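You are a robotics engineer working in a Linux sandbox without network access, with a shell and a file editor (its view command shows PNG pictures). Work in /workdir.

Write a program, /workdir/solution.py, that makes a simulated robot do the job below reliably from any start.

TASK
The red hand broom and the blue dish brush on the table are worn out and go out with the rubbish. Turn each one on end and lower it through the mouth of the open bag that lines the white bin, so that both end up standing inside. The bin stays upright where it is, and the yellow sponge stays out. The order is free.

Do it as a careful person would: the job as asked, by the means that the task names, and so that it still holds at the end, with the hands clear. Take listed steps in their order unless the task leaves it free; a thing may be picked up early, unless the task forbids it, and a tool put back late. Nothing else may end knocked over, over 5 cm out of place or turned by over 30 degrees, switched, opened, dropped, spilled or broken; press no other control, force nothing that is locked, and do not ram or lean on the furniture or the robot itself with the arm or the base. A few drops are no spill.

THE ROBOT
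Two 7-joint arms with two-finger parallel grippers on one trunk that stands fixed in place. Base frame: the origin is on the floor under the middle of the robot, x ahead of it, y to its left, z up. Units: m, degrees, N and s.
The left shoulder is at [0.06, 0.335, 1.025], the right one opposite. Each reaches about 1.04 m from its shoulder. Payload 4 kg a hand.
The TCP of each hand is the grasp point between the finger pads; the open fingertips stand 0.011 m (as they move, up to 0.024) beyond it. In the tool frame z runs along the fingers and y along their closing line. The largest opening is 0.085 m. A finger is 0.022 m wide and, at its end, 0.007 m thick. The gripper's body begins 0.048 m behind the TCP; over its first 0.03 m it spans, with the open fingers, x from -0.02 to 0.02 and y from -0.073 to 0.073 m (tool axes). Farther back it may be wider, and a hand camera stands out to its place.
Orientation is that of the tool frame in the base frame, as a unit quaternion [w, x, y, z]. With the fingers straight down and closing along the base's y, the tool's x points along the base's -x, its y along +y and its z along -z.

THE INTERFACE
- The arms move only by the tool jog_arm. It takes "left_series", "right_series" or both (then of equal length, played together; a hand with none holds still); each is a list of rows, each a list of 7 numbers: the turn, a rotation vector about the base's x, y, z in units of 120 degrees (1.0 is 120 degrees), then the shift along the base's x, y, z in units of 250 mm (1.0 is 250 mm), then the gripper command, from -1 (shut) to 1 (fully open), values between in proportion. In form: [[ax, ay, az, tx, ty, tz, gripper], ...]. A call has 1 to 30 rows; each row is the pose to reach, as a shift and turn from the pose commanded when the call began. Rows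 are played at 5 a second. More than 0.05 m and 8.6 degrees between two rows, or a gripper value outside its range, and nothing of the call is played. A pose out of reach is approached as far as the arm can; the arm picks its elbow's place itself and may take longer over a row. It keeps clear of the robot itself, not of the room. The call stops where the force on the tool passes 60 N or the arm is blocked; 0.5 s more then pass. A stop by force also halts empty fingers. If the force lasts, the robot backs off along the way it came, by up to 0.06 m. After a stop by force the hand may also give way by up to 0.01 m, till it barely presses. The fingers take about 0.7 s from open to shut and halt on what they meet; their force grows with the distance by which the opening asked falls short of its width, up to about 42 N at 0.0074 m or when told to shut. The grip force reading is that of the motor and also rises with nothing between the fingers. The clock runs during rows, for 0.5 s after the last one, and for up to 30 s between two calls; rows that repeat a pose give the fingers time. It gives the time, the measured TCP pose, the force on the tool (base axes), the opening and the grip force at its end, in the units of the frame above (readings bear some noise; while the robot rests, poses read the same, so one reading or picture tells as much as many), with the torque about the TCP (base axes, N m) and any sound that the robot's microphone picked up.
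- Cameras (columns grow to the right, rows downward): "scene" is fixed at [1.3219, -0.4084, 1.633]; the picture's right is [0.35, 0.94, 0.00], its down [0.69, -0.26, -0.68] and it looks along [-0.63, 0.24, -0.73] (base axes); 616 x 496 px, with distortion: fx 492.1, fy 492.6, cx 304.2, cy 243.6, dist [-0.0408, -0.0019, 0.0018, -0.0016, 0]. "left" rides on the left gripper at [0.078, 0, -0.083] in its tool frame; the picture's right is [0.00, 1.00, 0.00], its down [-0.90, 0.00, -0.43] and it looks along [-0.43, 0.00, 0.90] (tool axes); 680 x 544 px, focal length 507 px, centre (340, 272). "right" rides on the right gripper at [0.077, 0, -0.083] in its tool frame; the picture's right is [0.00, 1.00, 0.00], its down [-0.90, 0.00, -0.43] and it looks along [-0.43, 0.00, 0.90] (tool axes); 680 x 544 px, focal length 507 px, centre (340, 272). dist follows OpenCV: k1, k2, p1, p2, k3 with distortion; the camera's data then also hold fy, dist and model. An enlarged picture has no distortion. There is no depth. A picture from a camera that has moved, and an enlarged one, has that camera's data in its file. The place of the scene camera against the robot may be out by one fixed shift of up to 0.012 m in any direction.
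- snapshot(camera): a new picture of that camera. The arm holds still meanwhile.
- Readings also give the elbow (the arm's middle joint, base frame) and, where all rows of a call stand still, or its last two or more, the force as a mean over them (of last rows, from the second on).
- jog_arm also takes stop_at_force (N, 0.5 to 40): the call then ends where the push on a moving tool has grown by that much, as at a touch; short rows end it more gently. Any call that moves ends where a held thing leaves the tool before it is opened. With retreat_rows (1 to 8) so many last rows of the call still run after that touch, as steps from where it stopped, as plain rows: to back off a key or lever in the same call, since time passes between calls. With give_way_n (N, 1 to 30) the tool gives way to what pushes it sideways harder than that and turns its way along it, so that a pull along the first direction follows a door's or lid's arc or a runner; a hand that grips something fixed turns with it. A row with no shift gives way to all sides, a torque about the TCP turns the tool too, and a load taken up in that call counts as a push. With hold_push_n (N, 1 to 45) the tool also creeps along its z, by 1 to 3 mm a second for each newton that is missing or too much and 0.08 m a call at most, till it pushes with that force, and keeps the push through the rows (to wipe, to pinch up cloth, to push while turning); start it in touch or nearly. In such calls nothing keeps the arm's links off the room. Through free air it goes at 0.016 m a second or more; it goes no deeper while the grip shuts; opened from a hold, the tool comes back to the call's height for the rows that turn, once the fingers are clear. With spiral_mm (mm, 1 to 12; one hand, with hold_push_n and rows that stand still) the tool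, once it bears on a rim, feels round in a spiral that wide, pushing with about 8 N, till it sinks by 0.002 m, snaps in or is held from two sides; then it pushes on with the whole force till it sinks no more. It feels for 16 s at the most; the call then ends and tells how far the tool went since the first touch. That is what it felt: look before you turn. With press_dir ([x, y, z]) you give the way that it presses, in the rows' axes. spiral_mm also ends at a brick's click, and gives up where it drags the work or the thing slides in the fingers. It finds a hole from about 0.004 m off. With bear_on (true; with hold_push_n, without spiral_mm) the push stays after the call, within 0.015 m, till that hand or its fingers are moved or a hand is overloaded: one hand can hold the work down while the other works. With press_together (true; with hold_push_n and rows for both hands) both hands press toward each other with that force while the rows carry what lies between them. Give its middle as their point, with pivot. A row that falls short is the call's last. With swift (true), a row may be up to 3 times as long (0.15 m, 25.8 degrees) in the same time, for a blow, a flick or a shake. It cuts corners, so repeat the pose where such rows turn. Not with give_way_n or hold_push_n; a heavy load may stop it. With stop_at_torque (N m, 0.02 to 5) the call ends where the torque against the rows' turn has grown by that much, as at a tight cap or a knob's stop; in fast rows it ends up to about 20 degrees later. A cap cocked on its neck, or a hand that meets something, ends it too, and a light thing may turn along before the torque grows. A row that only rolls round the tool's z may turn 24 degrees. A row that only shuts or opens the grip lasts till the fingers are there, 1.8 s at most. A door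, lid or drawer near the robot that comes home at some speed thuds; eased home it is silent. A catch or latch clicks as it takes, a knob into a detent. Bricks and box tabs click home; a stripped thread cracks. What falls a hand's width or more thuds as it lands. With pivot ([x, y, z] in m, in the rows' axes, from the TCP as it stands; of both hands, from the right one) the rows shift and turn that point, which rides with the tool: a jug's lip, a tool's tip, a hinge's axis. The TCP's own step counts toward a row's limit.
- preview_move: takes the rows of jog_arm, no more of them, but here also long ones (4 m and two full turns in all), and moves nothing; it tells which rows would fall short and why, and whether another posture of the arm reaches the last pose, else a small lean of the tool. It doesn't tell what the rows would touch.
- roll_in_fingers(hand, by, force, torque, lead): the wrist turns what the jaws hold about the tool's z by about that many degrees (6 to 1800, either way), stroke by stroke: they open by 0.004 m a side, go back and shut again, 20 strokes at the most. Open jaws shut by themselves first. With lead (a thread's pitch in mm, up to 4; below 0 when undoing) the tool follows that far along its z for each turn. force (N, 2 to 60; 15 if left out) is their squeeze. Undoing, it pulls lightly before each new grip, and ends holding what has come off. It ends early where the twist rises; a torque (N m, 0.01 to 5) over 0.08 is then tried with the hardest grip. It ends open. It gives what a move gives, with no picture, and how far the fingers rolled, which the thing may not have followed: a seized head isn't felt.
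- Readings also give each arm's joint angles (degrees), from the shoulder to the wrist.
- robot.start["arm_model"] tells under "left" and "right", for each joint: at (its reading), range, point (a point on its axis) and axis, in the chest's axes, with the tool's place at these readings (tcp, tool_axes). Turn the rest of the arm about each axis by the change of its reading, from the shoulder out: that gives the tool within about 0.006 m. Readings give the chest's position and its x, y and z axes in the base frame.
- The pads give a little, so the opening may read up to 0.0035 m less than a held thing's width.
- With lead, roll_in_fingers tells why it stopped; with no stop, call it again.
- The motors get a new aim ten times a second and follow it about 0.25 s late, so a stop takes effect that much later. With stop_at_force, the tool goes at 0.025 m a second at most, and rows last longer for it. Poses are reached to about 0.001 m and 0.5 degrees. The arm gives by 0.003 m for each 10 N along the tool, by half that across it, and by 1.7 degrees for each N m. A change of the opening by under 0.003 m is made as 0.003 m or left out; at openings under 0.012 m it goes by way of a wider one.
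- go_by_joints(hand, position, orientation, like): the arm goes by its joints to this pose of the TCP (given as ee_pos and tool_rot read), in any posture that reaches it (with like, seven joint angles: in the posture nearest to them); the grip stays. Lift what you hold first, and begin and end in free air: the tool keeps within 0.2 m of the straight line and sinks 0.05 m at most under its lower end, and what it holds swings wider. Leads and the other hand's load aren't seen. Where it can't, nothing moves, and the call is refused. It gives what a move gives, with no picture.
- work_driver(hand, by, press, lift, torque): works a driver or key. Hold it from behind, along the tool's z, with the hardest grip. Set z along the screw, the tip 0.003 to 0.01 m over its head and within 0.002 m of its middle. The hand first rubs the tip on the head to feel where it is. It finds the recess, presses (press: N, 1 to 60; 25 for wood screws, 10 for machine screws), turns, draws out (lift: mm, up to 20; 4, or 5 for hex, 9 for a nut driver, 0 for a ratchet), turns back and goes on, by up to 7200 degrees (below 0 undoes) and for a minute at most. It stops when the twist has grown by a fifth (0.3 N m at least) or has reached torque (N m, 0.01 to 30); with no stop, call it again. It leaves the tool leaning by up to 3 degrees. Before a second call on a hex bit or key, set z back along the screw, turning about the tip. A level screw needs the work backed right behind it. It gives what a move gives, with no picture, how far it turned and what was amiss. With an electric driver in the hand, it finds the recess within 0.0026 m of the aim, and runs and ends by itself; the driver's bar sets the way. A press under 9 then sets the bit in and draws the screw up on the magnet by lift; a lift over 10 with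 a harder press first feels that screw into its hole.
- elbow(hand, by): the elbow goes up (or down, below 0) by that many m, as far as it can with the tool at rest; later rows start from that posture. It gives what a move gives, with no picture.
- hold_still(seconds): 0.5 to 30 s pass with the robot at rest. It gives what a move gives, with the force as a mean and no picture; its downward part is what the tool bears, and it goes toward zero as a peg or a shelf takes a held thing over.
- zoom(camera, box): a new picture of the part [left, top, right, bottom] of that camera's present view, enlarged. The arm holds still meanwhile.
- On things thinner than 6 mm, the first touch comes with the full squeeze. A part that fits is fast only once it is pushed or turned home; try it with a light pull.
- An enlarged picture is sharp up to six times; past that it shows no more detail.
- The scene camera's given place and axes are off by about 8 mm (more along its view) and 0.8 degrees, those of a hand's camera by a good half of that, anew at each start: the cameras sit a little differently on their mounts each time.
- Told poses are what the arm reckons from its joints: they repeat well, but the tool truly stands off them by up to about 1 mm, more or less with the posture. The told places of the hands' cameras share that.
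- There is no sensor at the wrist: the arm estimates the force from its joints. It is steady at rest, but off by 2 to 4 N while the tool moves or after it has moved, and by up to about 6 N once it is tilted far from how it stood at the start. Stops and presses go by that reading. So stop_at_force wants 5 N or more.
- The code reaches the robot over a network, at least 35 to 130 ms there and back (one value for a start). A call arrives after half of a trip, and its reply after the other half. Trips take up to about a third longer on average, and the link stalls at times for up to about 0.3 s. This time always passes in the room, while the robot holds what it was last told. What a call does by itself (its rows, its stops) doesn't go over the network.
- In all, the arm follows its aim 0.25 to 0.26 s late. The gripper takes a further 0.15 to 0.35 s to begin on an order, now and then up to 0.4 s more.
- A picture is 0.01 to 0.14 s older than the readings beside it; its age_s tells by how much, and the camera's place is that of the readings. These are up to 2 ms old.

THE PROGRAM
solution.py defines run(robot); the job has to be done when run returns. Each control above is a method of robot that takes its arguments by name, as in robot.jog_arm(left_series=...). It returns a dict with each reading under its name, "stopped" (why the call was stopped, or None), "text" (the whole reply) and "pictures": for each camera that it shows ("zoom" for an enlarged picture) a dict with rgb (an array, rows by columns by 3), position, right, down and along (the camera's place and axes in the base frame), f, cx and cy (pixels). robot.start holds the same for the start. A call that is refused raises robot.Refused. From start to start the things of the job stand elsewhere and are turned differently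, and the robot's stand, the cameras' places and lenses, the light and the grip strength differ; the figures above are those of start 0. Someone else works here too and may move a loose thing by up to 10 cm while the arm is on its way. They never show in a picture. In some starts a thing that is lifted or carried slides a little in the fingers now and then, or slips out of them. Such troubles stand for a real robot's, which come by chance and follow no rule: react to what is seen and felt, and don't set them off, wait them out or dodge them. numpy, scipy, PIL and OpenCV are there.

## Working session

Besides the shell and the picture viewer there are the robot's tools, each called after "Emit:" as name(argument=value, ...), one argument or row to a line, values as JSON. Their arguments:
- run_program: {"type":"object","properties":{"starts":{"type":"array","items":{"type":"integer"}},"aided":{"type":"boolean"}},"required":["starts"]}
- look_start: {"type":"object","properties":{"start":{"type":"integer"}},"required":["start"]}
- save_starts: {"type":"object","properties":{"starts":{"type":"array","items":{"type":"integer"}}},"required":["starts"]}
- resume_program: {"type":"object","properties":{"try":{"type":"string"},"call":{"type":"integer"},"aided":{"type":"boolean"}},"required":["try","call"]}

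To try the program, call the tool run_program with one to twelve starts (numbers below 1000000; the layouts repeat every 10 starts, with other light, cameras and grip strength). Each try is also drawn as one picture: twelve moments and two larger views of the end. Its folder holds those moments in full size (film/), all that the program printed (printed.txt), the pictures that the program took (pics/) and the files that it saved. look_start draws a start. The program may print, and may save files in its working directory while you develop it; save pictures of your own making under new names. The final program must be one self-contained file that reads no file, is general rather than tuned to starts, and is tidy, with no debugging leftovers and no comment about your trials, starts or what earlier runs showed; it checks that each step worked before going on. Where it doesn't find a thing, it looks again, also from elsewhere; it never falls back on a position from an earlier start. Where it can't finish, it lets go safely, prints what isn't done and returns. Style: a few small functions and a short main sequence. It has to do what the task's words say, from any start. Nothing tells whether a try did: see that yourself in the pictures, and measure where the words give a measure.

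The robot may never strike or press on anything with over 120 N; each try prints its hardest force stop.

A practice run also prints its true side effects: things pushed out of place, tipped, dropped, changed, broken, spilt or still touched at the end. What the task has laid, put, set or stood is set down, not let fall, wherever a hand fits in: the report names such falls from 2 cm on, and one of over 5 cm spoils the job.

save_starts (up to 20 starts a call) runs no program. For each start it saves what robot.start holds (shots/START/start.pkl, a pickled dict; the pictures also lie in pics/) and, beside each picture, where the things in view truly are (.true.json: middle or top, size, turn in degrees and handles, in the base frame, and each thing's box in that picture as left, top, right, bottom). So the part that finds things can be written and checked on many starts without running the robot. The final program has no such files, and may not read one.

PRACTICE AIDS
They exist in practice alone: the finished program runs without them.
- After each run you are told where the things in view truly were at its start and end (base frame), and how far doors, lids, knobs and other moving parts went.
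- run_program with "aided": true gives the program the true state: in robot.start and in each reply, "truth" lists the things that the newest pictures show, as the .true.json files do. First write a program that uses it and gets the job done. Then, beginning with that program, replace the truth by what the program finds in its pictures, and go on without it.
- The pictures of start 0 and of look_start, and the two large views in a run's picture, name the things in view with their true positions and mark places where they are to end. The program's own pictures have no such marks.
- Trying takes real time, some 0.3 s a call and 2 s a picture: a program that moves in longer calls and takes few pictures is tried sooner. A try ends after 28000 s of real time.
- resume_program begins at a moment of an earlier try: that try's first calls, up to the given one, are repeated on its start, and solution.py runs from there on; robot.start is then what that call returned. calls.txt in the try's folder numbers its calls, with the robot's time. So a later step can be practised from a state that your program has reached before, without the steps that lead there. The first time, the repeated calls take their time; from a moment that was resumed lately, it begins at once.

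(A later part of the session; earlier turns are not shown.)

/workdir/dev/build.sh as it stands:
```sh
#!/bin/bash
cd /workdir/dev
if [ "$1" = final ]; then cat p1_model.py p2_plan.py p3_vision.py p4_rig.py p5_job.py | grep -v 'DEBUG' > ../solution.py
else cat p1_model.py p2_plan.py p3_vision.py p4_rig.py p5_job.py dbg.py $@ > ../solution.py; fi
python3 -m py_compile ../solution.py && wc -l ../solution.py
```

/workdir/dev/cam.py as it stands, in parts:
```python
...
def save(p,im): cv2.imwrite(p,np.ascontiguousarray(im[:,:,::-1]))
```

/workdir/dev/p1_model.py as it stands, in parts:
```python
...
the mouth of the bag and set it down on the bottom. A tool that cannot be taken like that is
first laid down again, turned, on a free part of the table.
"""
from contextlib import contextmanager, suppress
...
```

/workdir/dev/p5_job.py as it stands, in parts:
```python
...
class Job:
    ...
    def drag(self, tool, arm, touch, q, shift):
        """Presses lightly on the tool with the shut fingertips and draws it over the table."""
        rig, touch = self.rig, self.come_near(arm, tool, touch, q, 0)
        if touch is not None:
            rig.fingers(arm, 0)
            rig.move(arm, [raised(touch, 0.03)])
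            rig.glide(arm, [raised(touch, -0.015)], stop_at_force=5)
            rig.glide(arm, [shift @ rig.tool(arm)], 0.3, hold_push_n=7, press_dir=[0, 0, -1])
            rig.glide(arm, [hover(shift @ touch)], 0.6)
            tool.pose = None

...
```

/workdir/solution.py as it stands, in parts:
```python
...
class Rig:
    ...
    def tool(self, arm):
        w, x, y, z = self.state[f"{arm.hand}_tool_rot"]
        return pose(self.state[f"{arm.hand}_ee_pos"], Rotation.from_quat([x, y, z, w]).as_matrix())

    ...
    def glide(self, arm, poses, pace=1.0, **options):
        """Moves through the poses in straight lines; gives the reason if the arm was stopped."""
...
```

```bash
cd /workdir; python3 - <<'E'
import re
p='dev/p5_job.py'; s=open(p).read()
s=s.replace("""            rig.glide(arm, [shift @ rig.tool(arm)], 0.3, hold_push_n=7, press_dir=[0, 0, -1])
""","""            pressed = rig.tool(arm)
            rig.glide(arm, [pressed] * 6 + [shift @ pressed], 0.3, hold_push_n=9, press_dir=[0, 0, -1])
""")
open(p,'w').write(s)
p='dev/p1_model.py'; s=open(p).read()
s=s.replace("""first laid down again, turned, on a free part of the table.
""","""first laid down again, turned, on a free part of the table; one that no hand can grasp at all is
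drawn into the open with the fingertips.
""")
open(p,'w').write(s)
E
dev/build.sh final; awk 'length>130' solution.py | wc -l; grep -n DEBUG solution.py; cat dev/p3_vision.py
```

```text
1146 ../solution.py
9


# ---------------------------------------------------------------- seeing

CLEAR = 12      # the least contrast at which the bin counts as found


class View:
    """A picture as log tones, freed of distortion; `error` is how far its camera may sit off (m)."""

    def __init__(self, picture, error, shift=0.0):
        lens = np.array([[picture["f"], 0, picture["cx"]], [0, picture.get("fy", picture["f"]), picture["cy"]], [0, 0, 1]])
        rgb = cv2.undistort(np.ascontiguousarray(picture["rgb"]), lens, np.array(picture.get("dist", np.zeros(5)), float))
        self.tones = np.log(cv2.GaussianBlur(rgb.astype(np.float32), (0, 0), 0.9) + 3)
        self.matrix = lens @ np.array([picture["right"], picture["down"], picture["along"]])
        self.position, self.error = np.array(picture["position"]) + shift, error

    def doubt(self, point):
        """How far off a point may appear (m)."""
        return np.hypot(self.error, 0.008 * np.linalg.norm(point - self.position))

    def sample(self, image, points):
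        """What the image holds where the points appear; nan outside it."""
        u, v, depth = np.moveaxis((points[..., :3] - self.position) @ self.matrix.T, -1, 0)
        u, v = (np.rint(w / np.maximum(depth, 1e-3)).astype(int) for w in (u, v))
        seen = (depth > 0.01) & (u >= 0) & (v >= 0) & (u < image.shape[1]) & (v < image.shape[0])
        return np.where(seen, image[v * seen, u * seen], np.nan)

    def rays(self, pixels):
        rays = np.insert(np.asarray(pixels, float), 2, 1, -1) @ np.linalg.inv(self.matrix).T
        return rays / np.linalg.norm(rays, axis=-1, keepdims=True)

    def on_level(self, pixels, height):
        rays = self.rays(pixels)
        return self.position + rays * (height - self.position[2]) / np.minimum(rays[..., 2:], -1e-3)


def camera_shift(sights):
    """How far a hand's camera sits off its told place (tool frame), from views of its open fingertips."""
    y, tip = 0.0427, 0.0097
    edges = [(np.linspace((0.011, y + 0.002, tip), (0.011, y + 0.0055, tip), 5), (1, 0, 0.7)),
             (np.linspace((0.007, y, tip), (-0.007, y, tip), 6), (0, -1, 0)),
             (np.linspace((-0.011, y, tip - 0.005), (-0.011, y, -0.012), 6), (0, -1, 0)),
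             (np.linspace((0.011, y + 0.007, tip - 0.002), (0.011, y + 0.007, tip - 0.006), 3), (0, 1, 0))]
    sides = np.array([np.vstack([(edge + np.multiply(normal, step)) * [1, side, 1] for edge, normal in edges for side in (1, -1)])
                      for step in (1, -1)])
    edge, normal = sides.mean(0), (sides[0] - sides[1]) / 2
    shift = np.zeros(3)
    for step, count in ((0.0014, 15), (0.0005, 5)):
        shifts = shift + step * np.array(list(product(range(-count, count + 1), repeat=3)))
        scores = -(shifts ** 2).sum(-1) / 0.015 ** 2
        for (view, hand), channel in product(sights, (0, 2)):
            outside, inside = (view.sample(view.tones[..., channel], placed(hand, edge + side * 0.8 * step * normal) - (shifts @ hand[:3, :3].T)[:, None])
                               for side in (1, -1))
            scores = scores + np.nansum(np.minimum(np.abs(outside - inside), 0.3), -1)
        shift = shifts[scores.argmax()]
    return shift


def rim_line(offset):
    """Points round the bin's mouth, that far outside its inner edge, in the bin's frame."""
    half, radius = MOUTH - CORNER, CORNER + offset
    quarter = [(x, half[1] + radius) for x in np.linspace(0.01, half[0], 5)] + [half + 0.707 * radius] \
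        + [(half[0] + radius, y) for y in np.linspace(0.01, half[1], 4)]
    return np.insert(np.vstack([np.multiply(quarter, signs) for signs in product((1, -1), repeat=2)]), 2, RIM_Z, 1)


def cuff_contrast(views, places):
    """How well the bag's dark cuff shows if the bin stands at x, y, heading."""
    frames = pose(places * [1, 1, 0], euler("Z", places[:, 2]))
    inner, cuff, outer = (placed(frames, rim_line(CUFF * share)).astype(np.float32) for share in (-0.5, 0.5, 1.5))
    total = 0
    for view in views:
        inside, dark, outside = (view.sample(view.tones[..., 0], line) for line in (inner, cuff, outer))
        near_side = ((inner - cuff) * (cuff - view.position)).sum(-1) > 0
        steps = np.clip([outside - dark, (inside - dark) * near_side], 0, 0.35)
        total = total + np.nansum(steps, (0, -1)) * 0.0045 / view.doubt(cuff.mean((0, 1)))
    return total


def find_bin(views, middle=(0.83, 0), reach=(0.28, 0.5)):
    """The bin's pose and how clearly it shows."""
    places = np.array(list(product(*(np.arange(m - r, m + r, 0.012) for m, r in zip(middle, reach)), range(0, 180, 10))))
    scores = cuff_contrast(views, places)
    place = places[scores.argmax()]
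    for steps in ((0.004, 0.004, 2.5), (0.003, 0.003, 1.2)):
        places = place + np.array(list(product(range(-5, 6), repeat=3))) * steps
        scores = cuff_contrast(views, places)
        place = np.average(places, 0, (scores / max(scores.max(), 1e-9)) ** 12 + 1e-9)
    return pose(place * [1, 1, 0], euler("Z", place[2])), scores.max()


def patches(view, colour):
    """The mask of a colour, and the outlines of its largest patches."""
    r, g, b = np.moveaxis(view.tones, -1, 0)
    green = g - np.maximum(r, b)
    tint = {"blue": b - r - 2 * excess(green), "red": 0.75 * (r - g - 0.7 * excess(g - b)), "green": 1.5 * green}[colour]
    contrast = cv2.morphologyEx(cv2.blur(tint, (3, 3)), cv2.MORPH_TOPHAT, np.ones((101, 101)))
    core = cv2.erode(tint, np.ones((3, 3)))
    sure = (core > max(0.29, 0.6 * core.max())) | ((core > 0) & (contrast > 1.1))
    likely = (tint > max(0.16, 0.4 * core.max())) | ((tint > -0.4) & (contrast > 0.72))
    _, labels = cv2.connectedComponents(cv2.morphologyEx(np.uint8(likely), cv2.MORPH_CLOSE, np.ones((5, 5))))
    mask = np.uint8(np.isin(labels, labels[sure]) & (labels > 0))
    close_up = cv2.dilate(cv2.distanceTransform(mask, cv2.DIST_L2, 3), np.ones((201, 201))) > 32
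    mask = np.where(close_up, cv2.morphologyEx(mask, cv2.MORPH_OPEN, np.ones((17, 17))), mask)
    outlines = sorted(cv2.findContours(mask, cv2.RETR_EXTERNAL, cv2.CHAIN_APPROX_NONE)[0], key=len, reverse=True)
    size = np.array(mask.shape[::-1])
    outlines = [line[((line > 2) & (line < size - 3)).all(-1)] for line in outlines[:5]]
    return mask, [line for line in outlines if len(line) > 24]


def behind_bristles(tool, balls, sight):
    """Which balls of the plastic the bristles hide from an eye that lies that way (tool's frame)."""
    ahead = balls[..., :3] + 0.018 * sight / np.linalg.norm(sight, axis=-1, keepdims=True)
    return gap_between(np.insert(ahead, 3, 0, -1), tool.bristles) < 0


def sightings(tool, views, wanted=lambda view, line: True):
    """The views that show the tool's colour, each with its mask and the wanted outlines."""
    found = [(view, *patches(view, tool.colour)) for view in views]
    found = [(view, mask, [line for line in lines if wanted(view, line)]) for view, mask, lines in found]
    return [sighting for sighting in found if sighting[2]]


def through_mouth(view, line, bin_pose):
    return view.position[2] > RIM_Z and np.median(beyond_lining(view.on_level(line, RIM_Z), bin_pose)) < 0.005


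def fit_tool(tool, seen, guesses, gap=None):
    """The pose in which the tool matches its outlines best, or None if too little of it shows there.

    A guess is a pose, a frame in which it may shift and turn, by about how much (m, degrees), and a handicap.
    For a tool at rest, `gap` tells the room that balls have, which rules out poses that go through a wall.
    A tool in the hand is half hidden and glares, so there the close view counts for less."""
    if not seen or not guesses:
        return None
    seen = [(view, mask, np.vstack(lines)) for view, mask, lines in seen]
    guesses, centres, spread, handicap = map(np.array, zip(*guesses))
    rays = np.array([view.rays(line[np.linspace(0, len(line) - 1, 70).astype(int)]) for view, _, line in seen])
    eyes = np.array([view.position for view, _, _ in seen])
    play = np.array([[view.doubt(guesses[0, :3, 3])] for view, _, _ in seen])
    trust, ragged = (np.maximum(0.6, 0.0028 / play), 0.35) if gap else (0.6, 0.7)
    weights = np.minimum([[len(line) / 400] for _, _, line in seen], trust)
    relative = np.linalg.inv(centres) @ guesses

    def unpack(p):
        step = p[..., :6] * spread
        frames = centres @ pose(step[..., :3], euler("ZYX", step[..., 5], step[..., 4], step[..., 3])) @ relative
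        return frames, p[..., 6:].reshape(p.shape[:-1] + (-1, 3)) * play

    def misfit(p, scale):
        frames, shifts = unpack(p)
        turn, balls = frames[..., :3, :3], tool.plastic
        along = rays @ turn[..., None, :, :]
        feet = ((eyes + shifts - frames[..., None, :3, 3]) @ turn)[..., None, :]
        feet = feet - (feet * along).sum(-1, keepdims=True) * along
        squares = (balls[:, :3] ** 2).sum(-1) - 2 * feet[0] @ balls[:, :3].T - (along[0] @ balls[:, :3].T) ** 2
        nearest = balls[(np.sqrt(excess(squares + (feet[0] ** 2).sum(-1, keepdims=True))) - balls[:, 3]).argmin(-1)]
        gaps = np.linalg.norm(np.cross(nearest[..., :3] - feet, along), axis=-1) - nearest[..., 3]
        inside = np.where(behind_bristles(tool, nearest, -along[0]), ragged, 0.7)
        return joined(weights * gaps / np.hypot(gaps, scale) * np.where(gaps < 0, inside, 1), p)

    p = np.zeros((len(guesses), 6 + 3 * len(seen)))
    for scale in (0.025, 0.008, 0.003):
        p, cost = descend(lambda p: misfit(p, scale), p, rounds=9)
    frames, shifts = unpack(p)
    shown = np.array([view.sample(mask, placed(frames, tool.plastic)[..., :3] - shift[:, None])
                      for (view, mask, _), shift in zip(seen, np.moveaxis(shifts, 1, 0))])
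    hidden = np.array([behind_bristles(tool, tool.plastic, placed(np.linalg.inv(frames), eye) - tool.plastic[:, :3]) for eye in eyes])
    agreed = np.where(hidden, 0.8 * (shown >= 0), shown > 0).max(0).mean(-1)
    missing = (weights ** 2 * ((shown == 0) & ~hidden).mean(-1)).sum(0)
    score = cost + handicap - 15 * agreed + 6 * missing
    if gap:
        balls = placed(frames, tool.balls)
        score += 200 * excess(-0.025 - np.minimum(gap(balls), gap_between(balls, np.insert(eyes, 3, 0.08, 1))).min(-1))
        score += sum(4 * (np.abs(balls - placed(miss, tool.balls)).max((1, 2)) < 0.012) for miss in tool.misses)
    best = score.argmin()
    cover = (shown[:, best] > 0).any(0).mean()
    DEBUG.update(cost=cost, score=score, cover=cover, best=best, frames=frames, p=p)
    return frames[best] if cover > 0.3 else None


def lying_guess(frame, handicap):
    return frame, pose(frame[:3, 3], euler("Z", place_of(frame)[2])), (0.03, 0.1, 0.001, 5, 0.5, 40), handicap


def lying_guesses(tool, view, line):
    """The tool along a patch on the table, in each way it can lie, with either of its ends at either end of the patch."""
    for roll in tool.rolls:
        rest = tool.rest(roll)
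        x, _, z, _ = placed(rest, tool.plastic).T
        points = view.on_level(line, z.mean())[:, :2]
        middle = points.mean(0)
        direction = np.linalg.svd(points - middle, full_matrices=False)[2][0]
        for (dx, dy), end in product((direction, -direction), (min, max)):
            spot = pose([*middle, 0], euler("Z", np.degrees(np.arctan2(dy, dx))))
            yield lying_guess(spot @ pose([0.95 * end((points - middle) @ (dx, dy)) - end(x), 0, 0]) @ rest, roll != 0)


def standing_guesses(tool, spot, headings, leans, handicap=0):
    """The tool on end at a spot, where it may swing about its foot."""
    for angles in product(headings, leans, (0, 120, 240)):
        frame = spot @ pose(turn=euler("ZYX", *angles))
        frame = raised(frame, BOTTOM_Z - lowest(placed(frame, tool.balls)))
        foot = min(placed(frame, tool.balls), key=lambda ball: ball[2])
        yield frame, pose(foot[:3]), (0.07, 0.07, 0.004, 25, 25, 90), handicap


def find_on_table(tool, views, bin_pose):
    """Where the tool lies or stands on the table or leans on the bin, or None; where it was last seen is the likeliest place."""
    seen = sightings(tool, views, lambda view, line: not through_mouth(view, line, bin_pose))
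    guesses = [] if tool.pose is None else [lying_guess(tool.pose, 4 * tool.propped() - 3)]
    for view, line in [(view, line) for view, _, lines in seen for line in lines[:2]]:
        low, high = (view.on_level(line, TABLE_Z + height).mean(0) for height in (0.02, 0.12))
        if on_table(low):
            guesses += lying_guesses(tool, view, line)
        if beyond_lining(high, bin_pose) < 0.15:
            dx, dy, _ = bin_pose[:3, 3] - high
            guesses += standing_guesses(tool, pose(high), [np.degrees(np.arctan2(dy, dx))], (110, -70), 4)
        elif on_table(high):
            guesses += standing_guesses(tool, pose(high), [0], (90,), 4)
    found = fit_tool(tool, seen, guesses, lambda balls: gap_to_bin(balls, bin_pose))
    return found if found is not None and on_table(found[:3, 3]) else None


def find_in_hand(tool, views, hand, held):
    """The tool's pose in the frame of the hand, where the pads may have rolled it or let it slide or swing; or None."""
    pivot = pose(min(tool.plastic[:, :3], key=lambda point: np.linalg.norm(placed(held, point))) * [1, 0, 1])
    squaring = (np.degrees(np.arctan2(held[1, 2], held[1, 1])) + np.arange(0, 360, 90)) % 360 - 180
    guesses = [(hand @ pose(turn=euler("Y", swing)) @ held @ pivot @ pose(turn=euler("X", roll)) @ np.linalg.inv(pivot),
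                hand, (0.008, 0.001, 0.008, 4, 15, 4), abs(swing) / 7 + (roll / 60) ** 2)
               for swing, roll in product((0, -20, 20, -45, 45), (0, *squaring))]
    found = fit_tool(tool, sightings(tool, views), guesses)
    return None if found is None else np.linalg.inv(hand) @ found


def find_in_bin(tool, views, bin_pose):
    """Where the tool stands or lies in the bin, or None."""
    seen = sightings(tool, views, lambda view, line: through_mouth(view, line, bin_pose))
    guesses = list(standing_guesses(tool, bin_pose, range(0, 360, 90), (105, 150, -75)))
    found = fit_tool(tool, seen, guesses, lambda balls: gap_to_bin(balls, bin_pose, "inside"))
    return found if found is not None and beyond_lining(placed(found, tool.balls), bin_pose).max() < 0.025 else None


def find_sponge(views):
    """Balls round the sponge's green top, or None."""
    for view in sorted(views, key=lambda v: v.error):
        for line in patches(view, "green")[1][:1]:
            points = view.on_level(line[::len(line) // 10], TABLE_Z + 0.03)
            middle = points.mean(0)
            if on_table(middle) and 0.06 < np.ptp(points, axis=0).max() < 0.15:
                return np.insert(middle + 0.8 * (points - middle) - 0.01 * UP, 3, 0.01, 1)
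    return None
```

Emit:
run_program(
  starts=[60,61,62,63,64,65,66,67,68,69],
)

```text
start 60: the program ran to its end; ended at 197 s after 93 calls; force stops 0; side effects: none; picture: runs/044_start60/film.png
truly, at the start (base frame, m): hand brush middle [0.679, 0.07, 0.789], turned 58.0 degrees; dish brush middle [0.7, -0.542, 0.77], turned -34.0 degrees; rubbish bin middle [0.75, -0.261, 0.93], turned 88.0 degrees
truly, at the end (base frame, m): hand brush middle [0.771, -0.305, 0.894], turned 119.0 degrees; dish brush middle [0.74, -0.26, 0.793], turned 56.0 degrees

start 61: the program ran to its end; ended at 196 s after 97 calls; force stops 0; side effects: none; picture: runs/044_start61/film.png
truly, at the start (base frame, m): hand brush middle [0.715, 0.398, 0.789], turned 18.0 degrees; dish brush middle [0.772, -0.419, 0.77], turned -2.0 degrees; rubbish bin middle [0.825, 0.0, 0.93], turned 90.0 degrees
truly, at the end (base frame, m): hand brush middle [0.834, -0.073, 0.894], turned 115.0 degrees; rubbish bin top [0.825, 0.0, 0.754], turned 90.0 degrees; dish brush middle [0.883, -0.01, 0.87], turned 175.0 degrees

start 62: the program ran to its end; ended at 429 s after 238 calls; force stops 0; side effects: none; picture: runs/044_start62/film.png
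truly, at the start (base frame, m): hand brush middle [0.67, 0.431, 0.789], turned -107.0 degrees; dish brush middle [0.75, -0.147, 0.77], turned 178.0 degrees; rubbish bin middle [0.812, 0.079, 0.93], turned -5.0 degrees
truly, at the end (base frame, m): hand brush middle [0.836, 0.063, 0.894], turned -123.0 degrees; rubbish bin top [0.809, 0.077, 0.754], turned -7.0 degrees; dish brush middle [0.789, 0.129, 0.869], turned -81.0 degrees
the right arm stopped: stopped in row 2 (right hand): the force on the tool changed by as much as was asked; the commanded pose now lies on the row's line, as far along as the tool got
the hand broom was held up on its way down

start 63: the program ran to its end; ended at 189 s after 96 calls; force stops 0; side effects: none; picture: runs/044_start63/film.png
truly, at the start (base frame, m): hand brush middle [0.74, 0.444, 0.789], turned -30.0 degrees; dish brush middle [0.731, -0.364, 0.77], turned -5.0 degrees; rubbish bin middle [0.715, 0.143, 0.93], turned -180.0 degrees
truly, at the end (base frame, m): hand brush middle [0.764, 0.11, 0.894], turned 151.0 degrees; rubbish bin top [0.715, 0.143, 0.754], turned -180.0 degrees; dish brush middle [0.811, 0.164, 0.871], turned 175.0 degrees

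start 64: the program ran to its end; ended at 261 s after 138 calls; force stops 0; side effects: none; picture: runs/044_start64/film.png
truly, at the start (base frame, m): hand brush middle [0.687, 0.454, 0.789], turned 116.0 degrees; dish brush middle [0.702, -0.308, 0.77], turned -14.0 degrees; rubbish bin middle [0.655, -0.001, 0.93], turned 115.0 degrees; sponge middle [0.875, -0.25, 0.766], turned 90.0 degrees
truly, at the end (base frame, m): hand brush middle [0.703, -0.053, 0.894], turned 146.0 degrees; rubbish bin top [0.655, -0.001, 0.754], turned 115.0 degrees; dish brush middle [0.653, 0.077, 0.874], turned -115.0 degrees
the dish brush is not in the hand

start 65: the program ran to its end; ended at 256 s after 150 calls; force stops 0; side effects: none; picture: runs/044_start65/film.png
truly, at the start (base frame, m): hand brush middle [0.757, 0.546, 0.789], turned -88.0 degrees; dish brush middle [0.67, -0.459, 0.77], turned 100.0 degrees; rubbish bin middle [0.732, -0.069, 0.93], turned 173.0 degrees
truly, at the end (base frame, m): hand brush middle [0.735, -0.105, 0.896], turned -37.0 degrees; dish brush middle [0.807, -0.044, 0.874], turned -141.0 degrees

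start 66: the simulator could not run this start; take another

start 67: the program ran to its end; ended at 463 s after 262 calls; force stops 0; side effects: none; picture: runs/044_start67/film.png
truly, at the start (base frame, m): hand brush middle [0.886, 0.31, 0.789], turned -93.0 degrees; dish brush middle [0.801, -0.3, 0.77], turned -87.0 degrees
truly, at the end (base frame, m): hand brush middle [0.826, -0.053, 0.894], turned -55.0 degrees; rubbish bin top [0.825, 0.0, 0.754], turned 90.0 degrees; dish brush middle [0.88, -0.007, 0.87], turned -178.0 degrees
the dish brush is not in the hand
the left arm stopped: stopped in row 9 (left hand): the held thing left the tool; the commanded pose is now the measured one
the left arm stopped: stopped in row 17 (left hand): the held thing left the tool; the commanded pose is now the measured one

start 68: the program ran to its end; ended at 384 s after 216 calls; force stops 0; side effects: none; picture: runs/044_start68/film.png
truly, at the start (base frame, m): hand brush middle [0.726, 0.385, 0.789], turned -30.0 degrees; dish brush middle [0.752, -0.209, 0.77], turned -164.0 degrees; rubbish bin middle [0.793, 0.034, 0.93], turned 3.0 degrees
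truly, at the end (base frame, m): hand brush middle [0.801, 0.071, 0.894], turned -146.0 degrees; rubbish bin top [0.793, 0.034, 0.754], turned 3.0 degrees; dish brush middle [0.795, 0.023, 0.797], turned 37.0 degrees
the dish brush is not in the hand
the right arm stopped: stopped in row 9 (right hand): the held thing left the tool; the commanded pose is now the measured one
the dish brush is not in the hand

start 69: the program ran to its end; ended at 226 s after 121 calls; force stops 0; side effects: none; picture: runs/044_start69/film.png
truly, at the start (base frame, m): hand brush middle [0.77, 0.186, 0.789], turned 116.0 degrees; dish brush middle [0.634, -0.408, 0.77], turned 31.0 degrees; rubbish bin middle [0.663, -0.079, 0.93], turned 176.0 degrees
truly, at the end (base frame, m): hand brush middle [0.619, -0.073, 0.894], turned -48.0 degrees; rubbish bin top [0.663, -0.079, 0.754], turned 176.0 degrees; dish brush middle [0.734, -0.051, 0.873], turned -139.0 degrees
```

View /workdir/runs/044_start60/film.png

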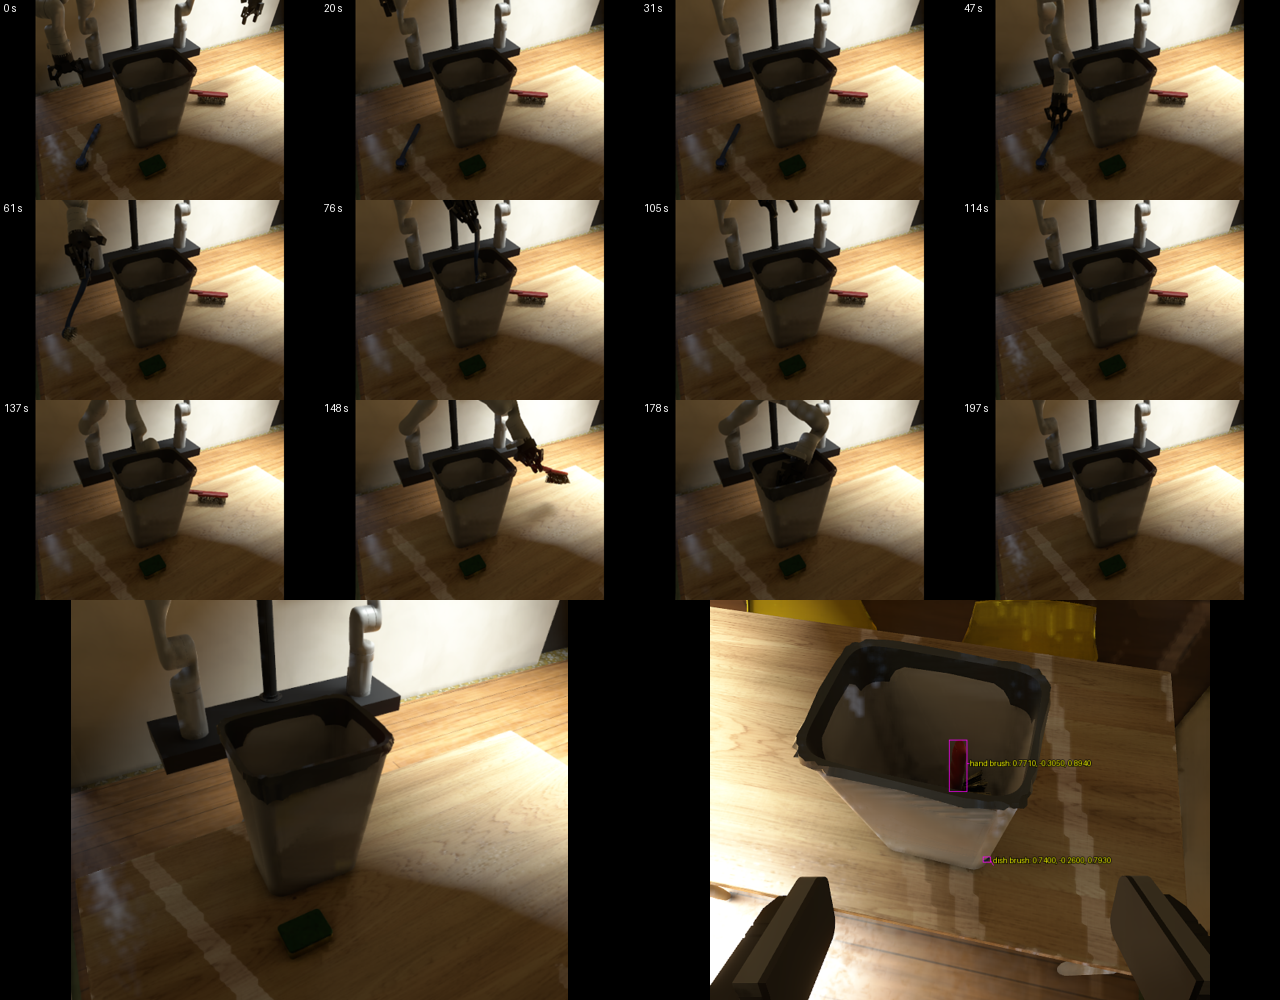

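```bash
cd /workdir; cut -c1-200 runs/044_start60/calls.txt | head -100; ls runs/044_start60/pics | tr '\n' ' '
```

```text
1 1.6 s jog_arm
2 6.5 s jog_arm
3 10.8 s jog_arm
4 12.3 s go_by_joints
5 12.4 s snapshot
6 15.0 s jog_arm
7 19.8 s jog_arm
8 24.2 s jog_arm
9 24.3 s snapshot
10 25.1 s snapshot
11 25.2 s snapshot
12 25.4 s snapshot
13 31.4 s jog_arm
14 36.2 s jog_arm
15 40.0 s jog_arm
16 40.1 s snapshot
17 40.3 s snapshot
18 40.4 s snapshot
19 43.1 s jog_arm
20 45.4 s jog_arm
21 47.4 s jog_arm
22 47.6 s snapshot
23 47.7 s snapshot
24 47.9 s snapshot
25 50.3 s jog_arm
26 50.5 s snapshot
27 50.6 s snapshot
28 50.8 s snapshot
29 61.4 s jog_arm
30 63.5 s go_by_joints
31 66.7 s jog_arm
32 68.7 s go_by_joints
33 68.8 s snapshot
34 69.0 s snapshot
35 69.2 s snapshot
36 70.9 s jog_arm
37 76.4 s jog_arm
38 84.0 s jog_arm
39 88.5 s jog_arm
40 91.7 s jog_arm
41 93.3 s jog_arm
42 98.0 s jog_arm
43 99.8 s jog_arm
44 101.7 s jog_arm
45 104.5 s jog_arm
46 106.4 s jog_arm
47 106.5 s snapshot
48 106.7 s snapshot
49 106.8 s snapshot
50 109.6 s jog_arm
51 112.2 s jog_arm
52 114.0 s go_by_joints
53 114.2 s snapshot
54 114.3 s snapshot
55 114.5 s snapshot
56 120.4 s jog_arm
57 125.2 s jog_arm
58 128.7 s jog_arm
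59 128.8 s snapshot
60 129.0 s snapshot
61 129.2 s snapshot
62 131.9 s jog_arm
63 134.2 s jog_arm
64 136.8 s jog_arm
65 136.9 s snapshot
66 137.1 s snapshot
67 137.2 s snapshot
68 138.9 s jog_arm
69 139.0 s snapshot
70 139.2 s snapshot
71 139.3 s snapshot
72 147.7 s jog_arm
73 152.3 s jog_arm
74 154.0 s go_by_joints
75 154.1 s snapshot
76 154.3 s snapshot
77 154.4 s snapshot
78 156.5 s jog_arm
79 162.1 s jog_arm
80 168.4 s jog_arm
81 173.1 s jog_arm
82 176.8 s jog_arm
83 178.5 s jog_arm
84 183.2 s jog_arm
85 185.3 s jog_arm
86 187.2 s jog_arm
87 189.8 s jog_arm
88 191.6 s jog_arm
89 191.8 s snapshot
90 191.9 s snapshot
91 192.1 s snapshot
92 195.2 s jog_arm
93 197.2 s jog_arm
000_left.json 000_left.png 000_right.json 000_right.png 000_scene.json 000_scene.png 007_left.json 007_left.png 012_right.json 012_right.png 013_left.json 013_left.png 015_right.json 015_right.png 016_scene.json 016_scene.png 022_left.json 022_left.png 023_right.json 023_right.png 024_scene.json 024_scene.png 029_left.json 029_left.png 030_right.json 030_right.png 031_scene.json 031_scene.png 033_left.json 033_left.png 034_right.json 034_right.png 035_scene.json 035_scene.png 042_left.json 042_left.png 043_right.json 043_right.png 044_scene.json 044_scene.png 061_left.json 061_left.png 062_right.json 062_right.png 063_scene.json 063_scene.png 068_left.json 068_left.png 069_right.json 069_right.png 070_scene.json 070_scene.png 075_left.json 075_left.png 076_right.json 076_right.png 077_scene.json 077_scene.png 082_left.json 082_left.png 083_right.json 083_right.png 084_scene.json 084_scene.png 086_left.json 086_left.png 087_right.json 087_right.png 088_scene.json 088_scene.png 093_left.json 093_left.png 094_right.json 094_right.png 095_scene.json 095_scene.png 110_left.json 110_left.png 111_right.json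 111_right.png 112_scene.json 112_scene.png 
```

```bash
cd /workdir; python3 - <<'E'
from PIL import Image
import glob
d='runs/044_start60/pics/'
fs=['034_right','043_right','062_right','094_right','093_left','110_left']
ims=[Image.open(d+f+'.png').convert('RGB') for f in fs]
import numpy as np
W,H=680,544
m=Image.new('RGB',(3*W,2*H))
for i,im in enumerate(ims):
    a=np.asarray(im)/255.; a=a**0.6
    m.paste(Image.fromarray((a*255).astype('uint8')),((i%3)*W,(i//3)*H))
m.save('/tmp/m.png')
E
ls runs/044_start68/pics | grep png | tr '\n' ' '; cat runs/044_start68/printed.txt
```

```text
000_left.png 000_right.png 000_scene.png 008_left.png 015_right.png 016_left.png 017_right.png 018_scene.png 024_left.png 025_right.png 026_scene.png 031_left.png 032_right.png 033_scene.png 039_left.png 040_right.png 041_scene.png 047_left.png 048_right.png 049_scene.png 054_left.png 055_right.png 056_scene.png 058_left.png 059_right.png 060_scene.png 065_left.png 066_right.png 067_scene.png 073_left.png 074_right.png 075_scene.png 080_left.png 081_right.png 082_scene.png 087_left.png 088_right.png 089_scene.png 091_left.png 092_right.png 093_scene.png 100_left.png 101_right.png 102_scene.png 107_left.png 108_right.png 109_scene.png 113_left.png 114_right.png 115_scene.png 117_left.png 118_right.png 119_scene.png 123_left.png 124_right.png 125_scene.png 130_left.png 131_right.png 132_scene.png 137_left.png 138_right.png 139_scene.png 143_left.png 144_right.png 145_scene.png 151_left.png 152_right.png 153_scene.png 158_left.png 159_right.png 160_scene.png 164_left.png 165_right.png 166_scene.png 168_left.png 169_right.png 170_scene.png 174_left.png 175_right.png 176_scene.png 180_left.png 181_right.png 182_scene.png 196_left.png 197_right.png 198_scene.png 201_left.png 202_right.png 203_scene.png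 208_left.png 209_right.png 210_scene.png 214_left.png 215_right.png 216_scene.png 218_left.png 219_right.png 220_scene.png 223_left.png 224_right.png 225_scene.png 238_left.png 239_right.png 240_scene.png the dish brush is not in the hand
the right arm stopped: stopped in row 9 (right hand): the held thing left the tool; the commanded pose is now the measured one
the dish brush is not in the hand
```

View /tmp/m.png

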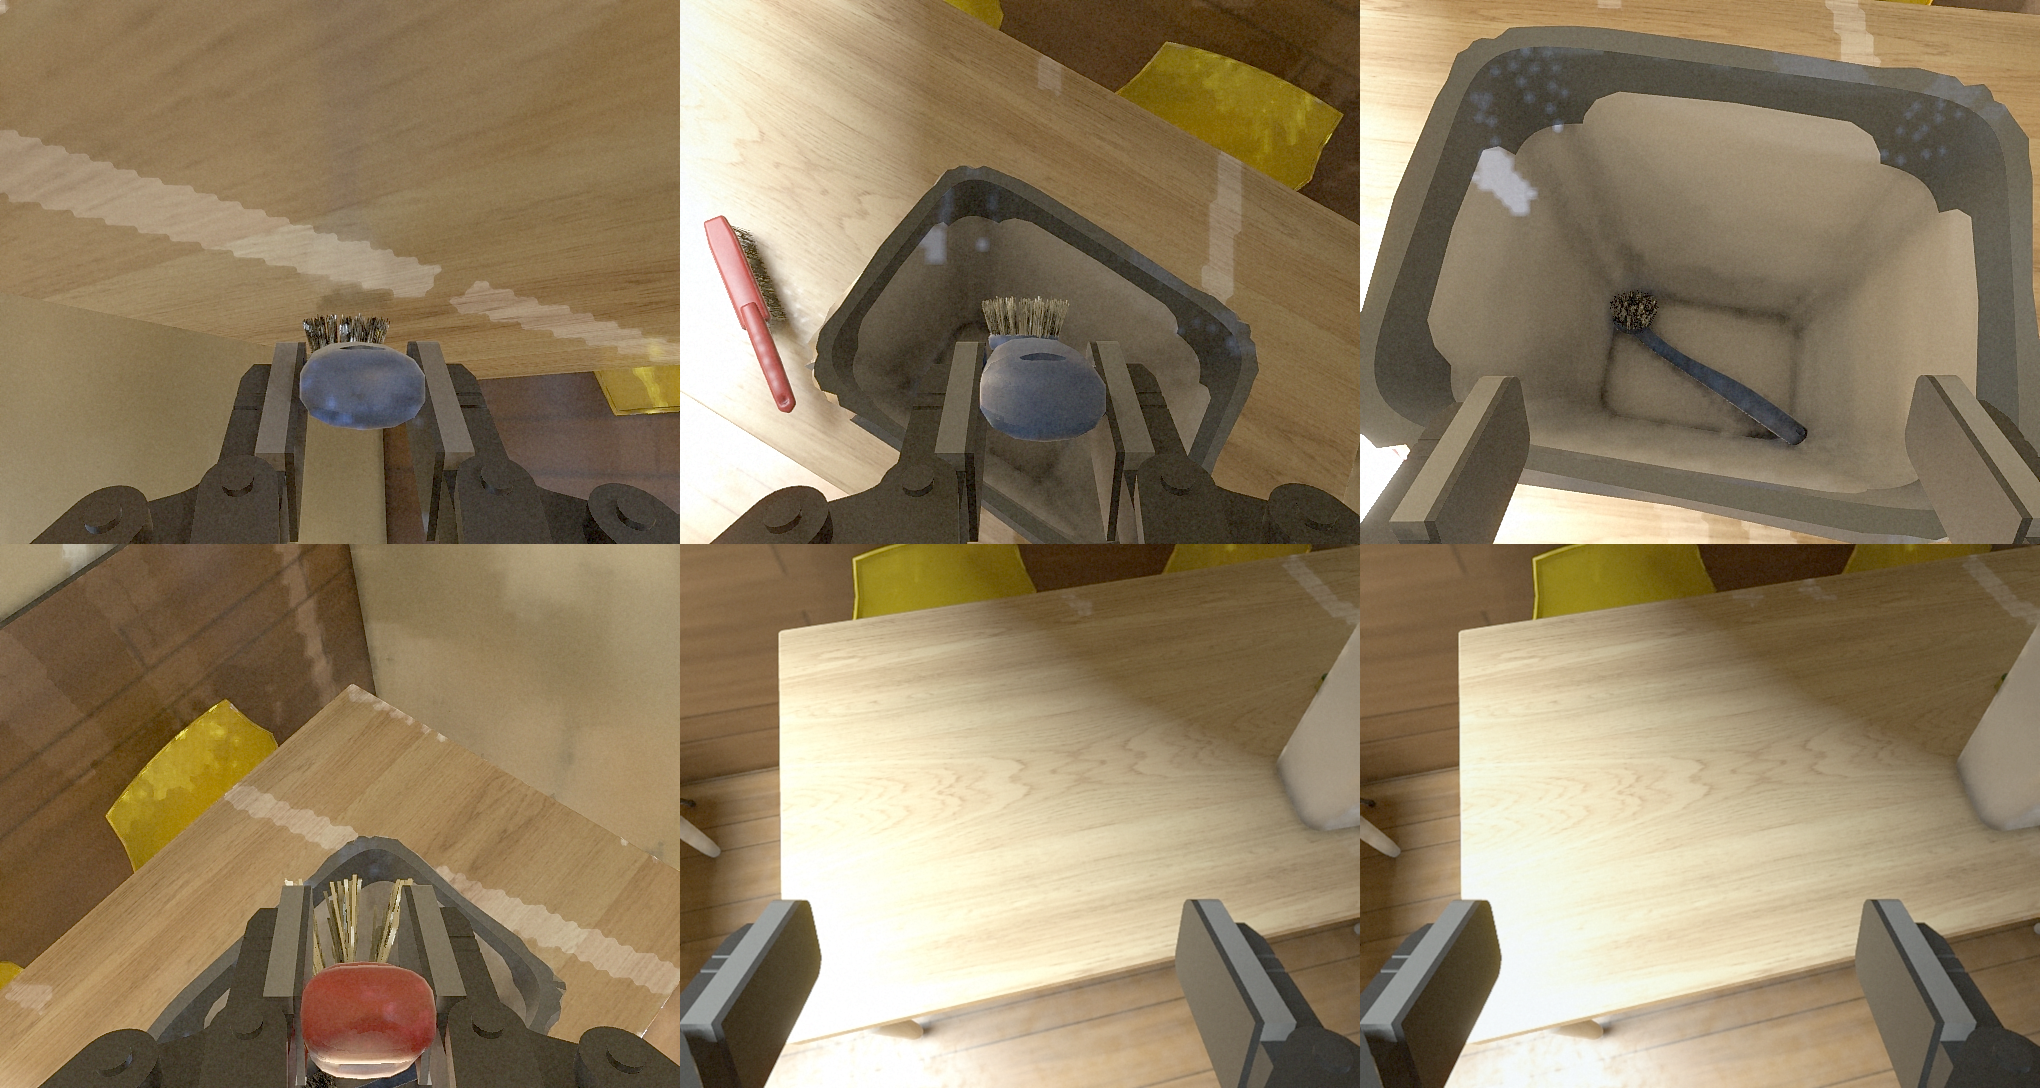

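```bash
cd /workdir; cat > dev/mm.py <<'E'
import sys, numpy as np
from PIL import Image
d=sys.argv[1]; fs=sys.argv[2:]
W,H=680,544
n=len(fs); cols=3; rows=(n+2)//3
m=Image.new('RGB',(cols*W,rows*H))
for i,f in enumerate(fs):
    a=np.asarray(Image.open(f'{d}/pics/{f}.png').convert('RGB'))/255.; a=a**0.6
    m.paste(Image.fromarray((a*255).astype('uint8')),((i%3)*W,(i//3)*H))
m.resize((m.width*3//4,m.height*3//4)).save('/tmp/m.png')
E
python3 dev/mm.py runs/044_start68 170_scene 169_right 175_right 176_scene 181_right 197_right 224_right 223_left 238_left; awk '{printf "%s:%s:%s ", $1,$2,substr($4,1,4)}' runs/044_start68/calls.txt | cut -c1500-; cat dev/rels.py | head -60
```

```text
12:184.5:snap 113:184.6:snap 114:190.2:jog_ 115:192.8:jog_ 116:194.4:go_b 117:194.4:snap 118:194.5:snap 119:194.6:snap 120:197.3:jog_ 121:199.6:jog_ 122:201.6:jog_ 123:201.6:snap 124:201.7:snap 125:201.8:snap 126:203.5:jog_ 127:205.7:jog_ 128:210.4:jog_ 129:213.5:jog_ 130:213.5:snap 131:213.6:snap 132:213.7:snap 133:218.9:jog_ 134:223.7:jog_ 135:226.9:jog_ 136:226.9:snap 137:227.0:snap 138:227.1:snap 139:229.3:jog_ 140:231.4:jog_ 141:233.4:jog_ 142:233.4:snap 143:233.5:snap 144:233.6:snap 145:235.7:jog_ 146:235.8:snap 147:235.8:snap 148:235.9:snap 149:245.9:jog_ 150:249.1:jog_ 151:249.2:snap 152:249.2:snap 153:249.3:snap 154:257.5:jog_ 155:259.3:jog_ 156:261.1:go_b 157:261.1:snap 158:261.2:snap 159:261.2:snap 160:263.2:jog_ 161:269.3:jog_ 162:275.6:jog_ 163:280.7:jog_ 164:284.5:jog_ 165:286.3:jog_ 166:290.8:jog_ 167:293.6:jog_ 168:296.2:jog_ 169:299.0:jog_ 170:300.8:jog_ 171:300.8:snap 172:300.9:snap 173:301.0:snap 174:305.2:jog_ 175:307.1:jog_ 176:307.1:snap 177:307.2:snap 178:307.3:snap 179:312.4:jog_ 180:316.6:jog_ 181:319.6:jog_ 182:321.3:go_b 183:321.4:snap 184:321.4:snap 185:321.5:snap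 186:323.5:jog_ 187:325.6:jog_ 188:327.6:jog_ 189:327.7:snap 190:327.8:snap 191:327.8:snap 192:329.3:jog_ 193:329.4:snap 194:329.5:snap 195:329.6:snap 196:339.1:jog_ 197:342.4:jog_ 198:342.5:snap 199:342.5:snap 200:342.6:snap 201:344.5:jog_ 202:350.2:jog_ 203:356.0:jog_ 204:360.3:jog_ 205:363.6:jog_ 206:365.2:jog_ 207:369.8:jog_ 208:371.9:jog_ 209:373.6:jog_ 210:376.2:jog_ 211:378.1:jog_ 212:378.1:snap 213:378.2:snap 214:378.3:snap 215:382.3:jog_ 216:384.3:jog_ 
import glob,re,sys,numpy as np
for f in sorted(glob.glob('/workdir/runs/'+sys.argv[1]+'/log.txt')):
    L=open(f).read().split('\n')
    for i,l in enumerate(L):
        if 'release at' not in l or '{' not in l: continue
        try:
            a=eval(l[l.index('{'):]); b=eval(L[i+1][L[i+1].index('{'):]); n=[x for x in L[:i] if ' table ' in x][-1]; k='dish' if 'dish' in n else 'hand'
            B=[x for x in L[:i] if '] bin ' in x][0]; bx,by,yaw=map(float,re.search(r'\[([^\]]*)\] clar',B).group(1).split()); e=re.search(r'err \[([^\]]*)\]',B)
            if e: ex,ey=map(float,e.group(1).split()); bx-=ex/1000; by-=ey/1000
            end=eval(re.search(r'END (\{.*\})',[x for x in L if 'END' in x][0]).group(1)); z=[v for kk,v in end.items() if kk.startswith(k)][0]
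            c,s=np.cos(np.radians(yaw)),np.sin(np.radians(yaw)); R=np.array([[c,s],[-s,c]])
            def st(c,h):
                c,h=np.array(c),np.array(h[0]); ax=h-c+0; ax/=np.linalg.norm(ax); foot=c-ax*.11
                return 'c%s top%s ln %2.0f'%((1000*R@(c[:2]-(bx,by))).round().astype(int),(1000*R@(h[:2]-(bx,by))).round().astype(int),np.degrees(np.arccos(ax[2])))
            if k==sys.argv[2]: print(f[14:-8].replace('start',''),st(a[k][0],a[k][3]),'y%.0f t%.0f'%a[k][1:3],'>',st(b[k][0],b[k][3]),'y%.0f t%.0f'%b[k][1:3],'>',st(z[0],z[2]),'z %.3f'%z[0][2])
        except Exception as e: pass
```

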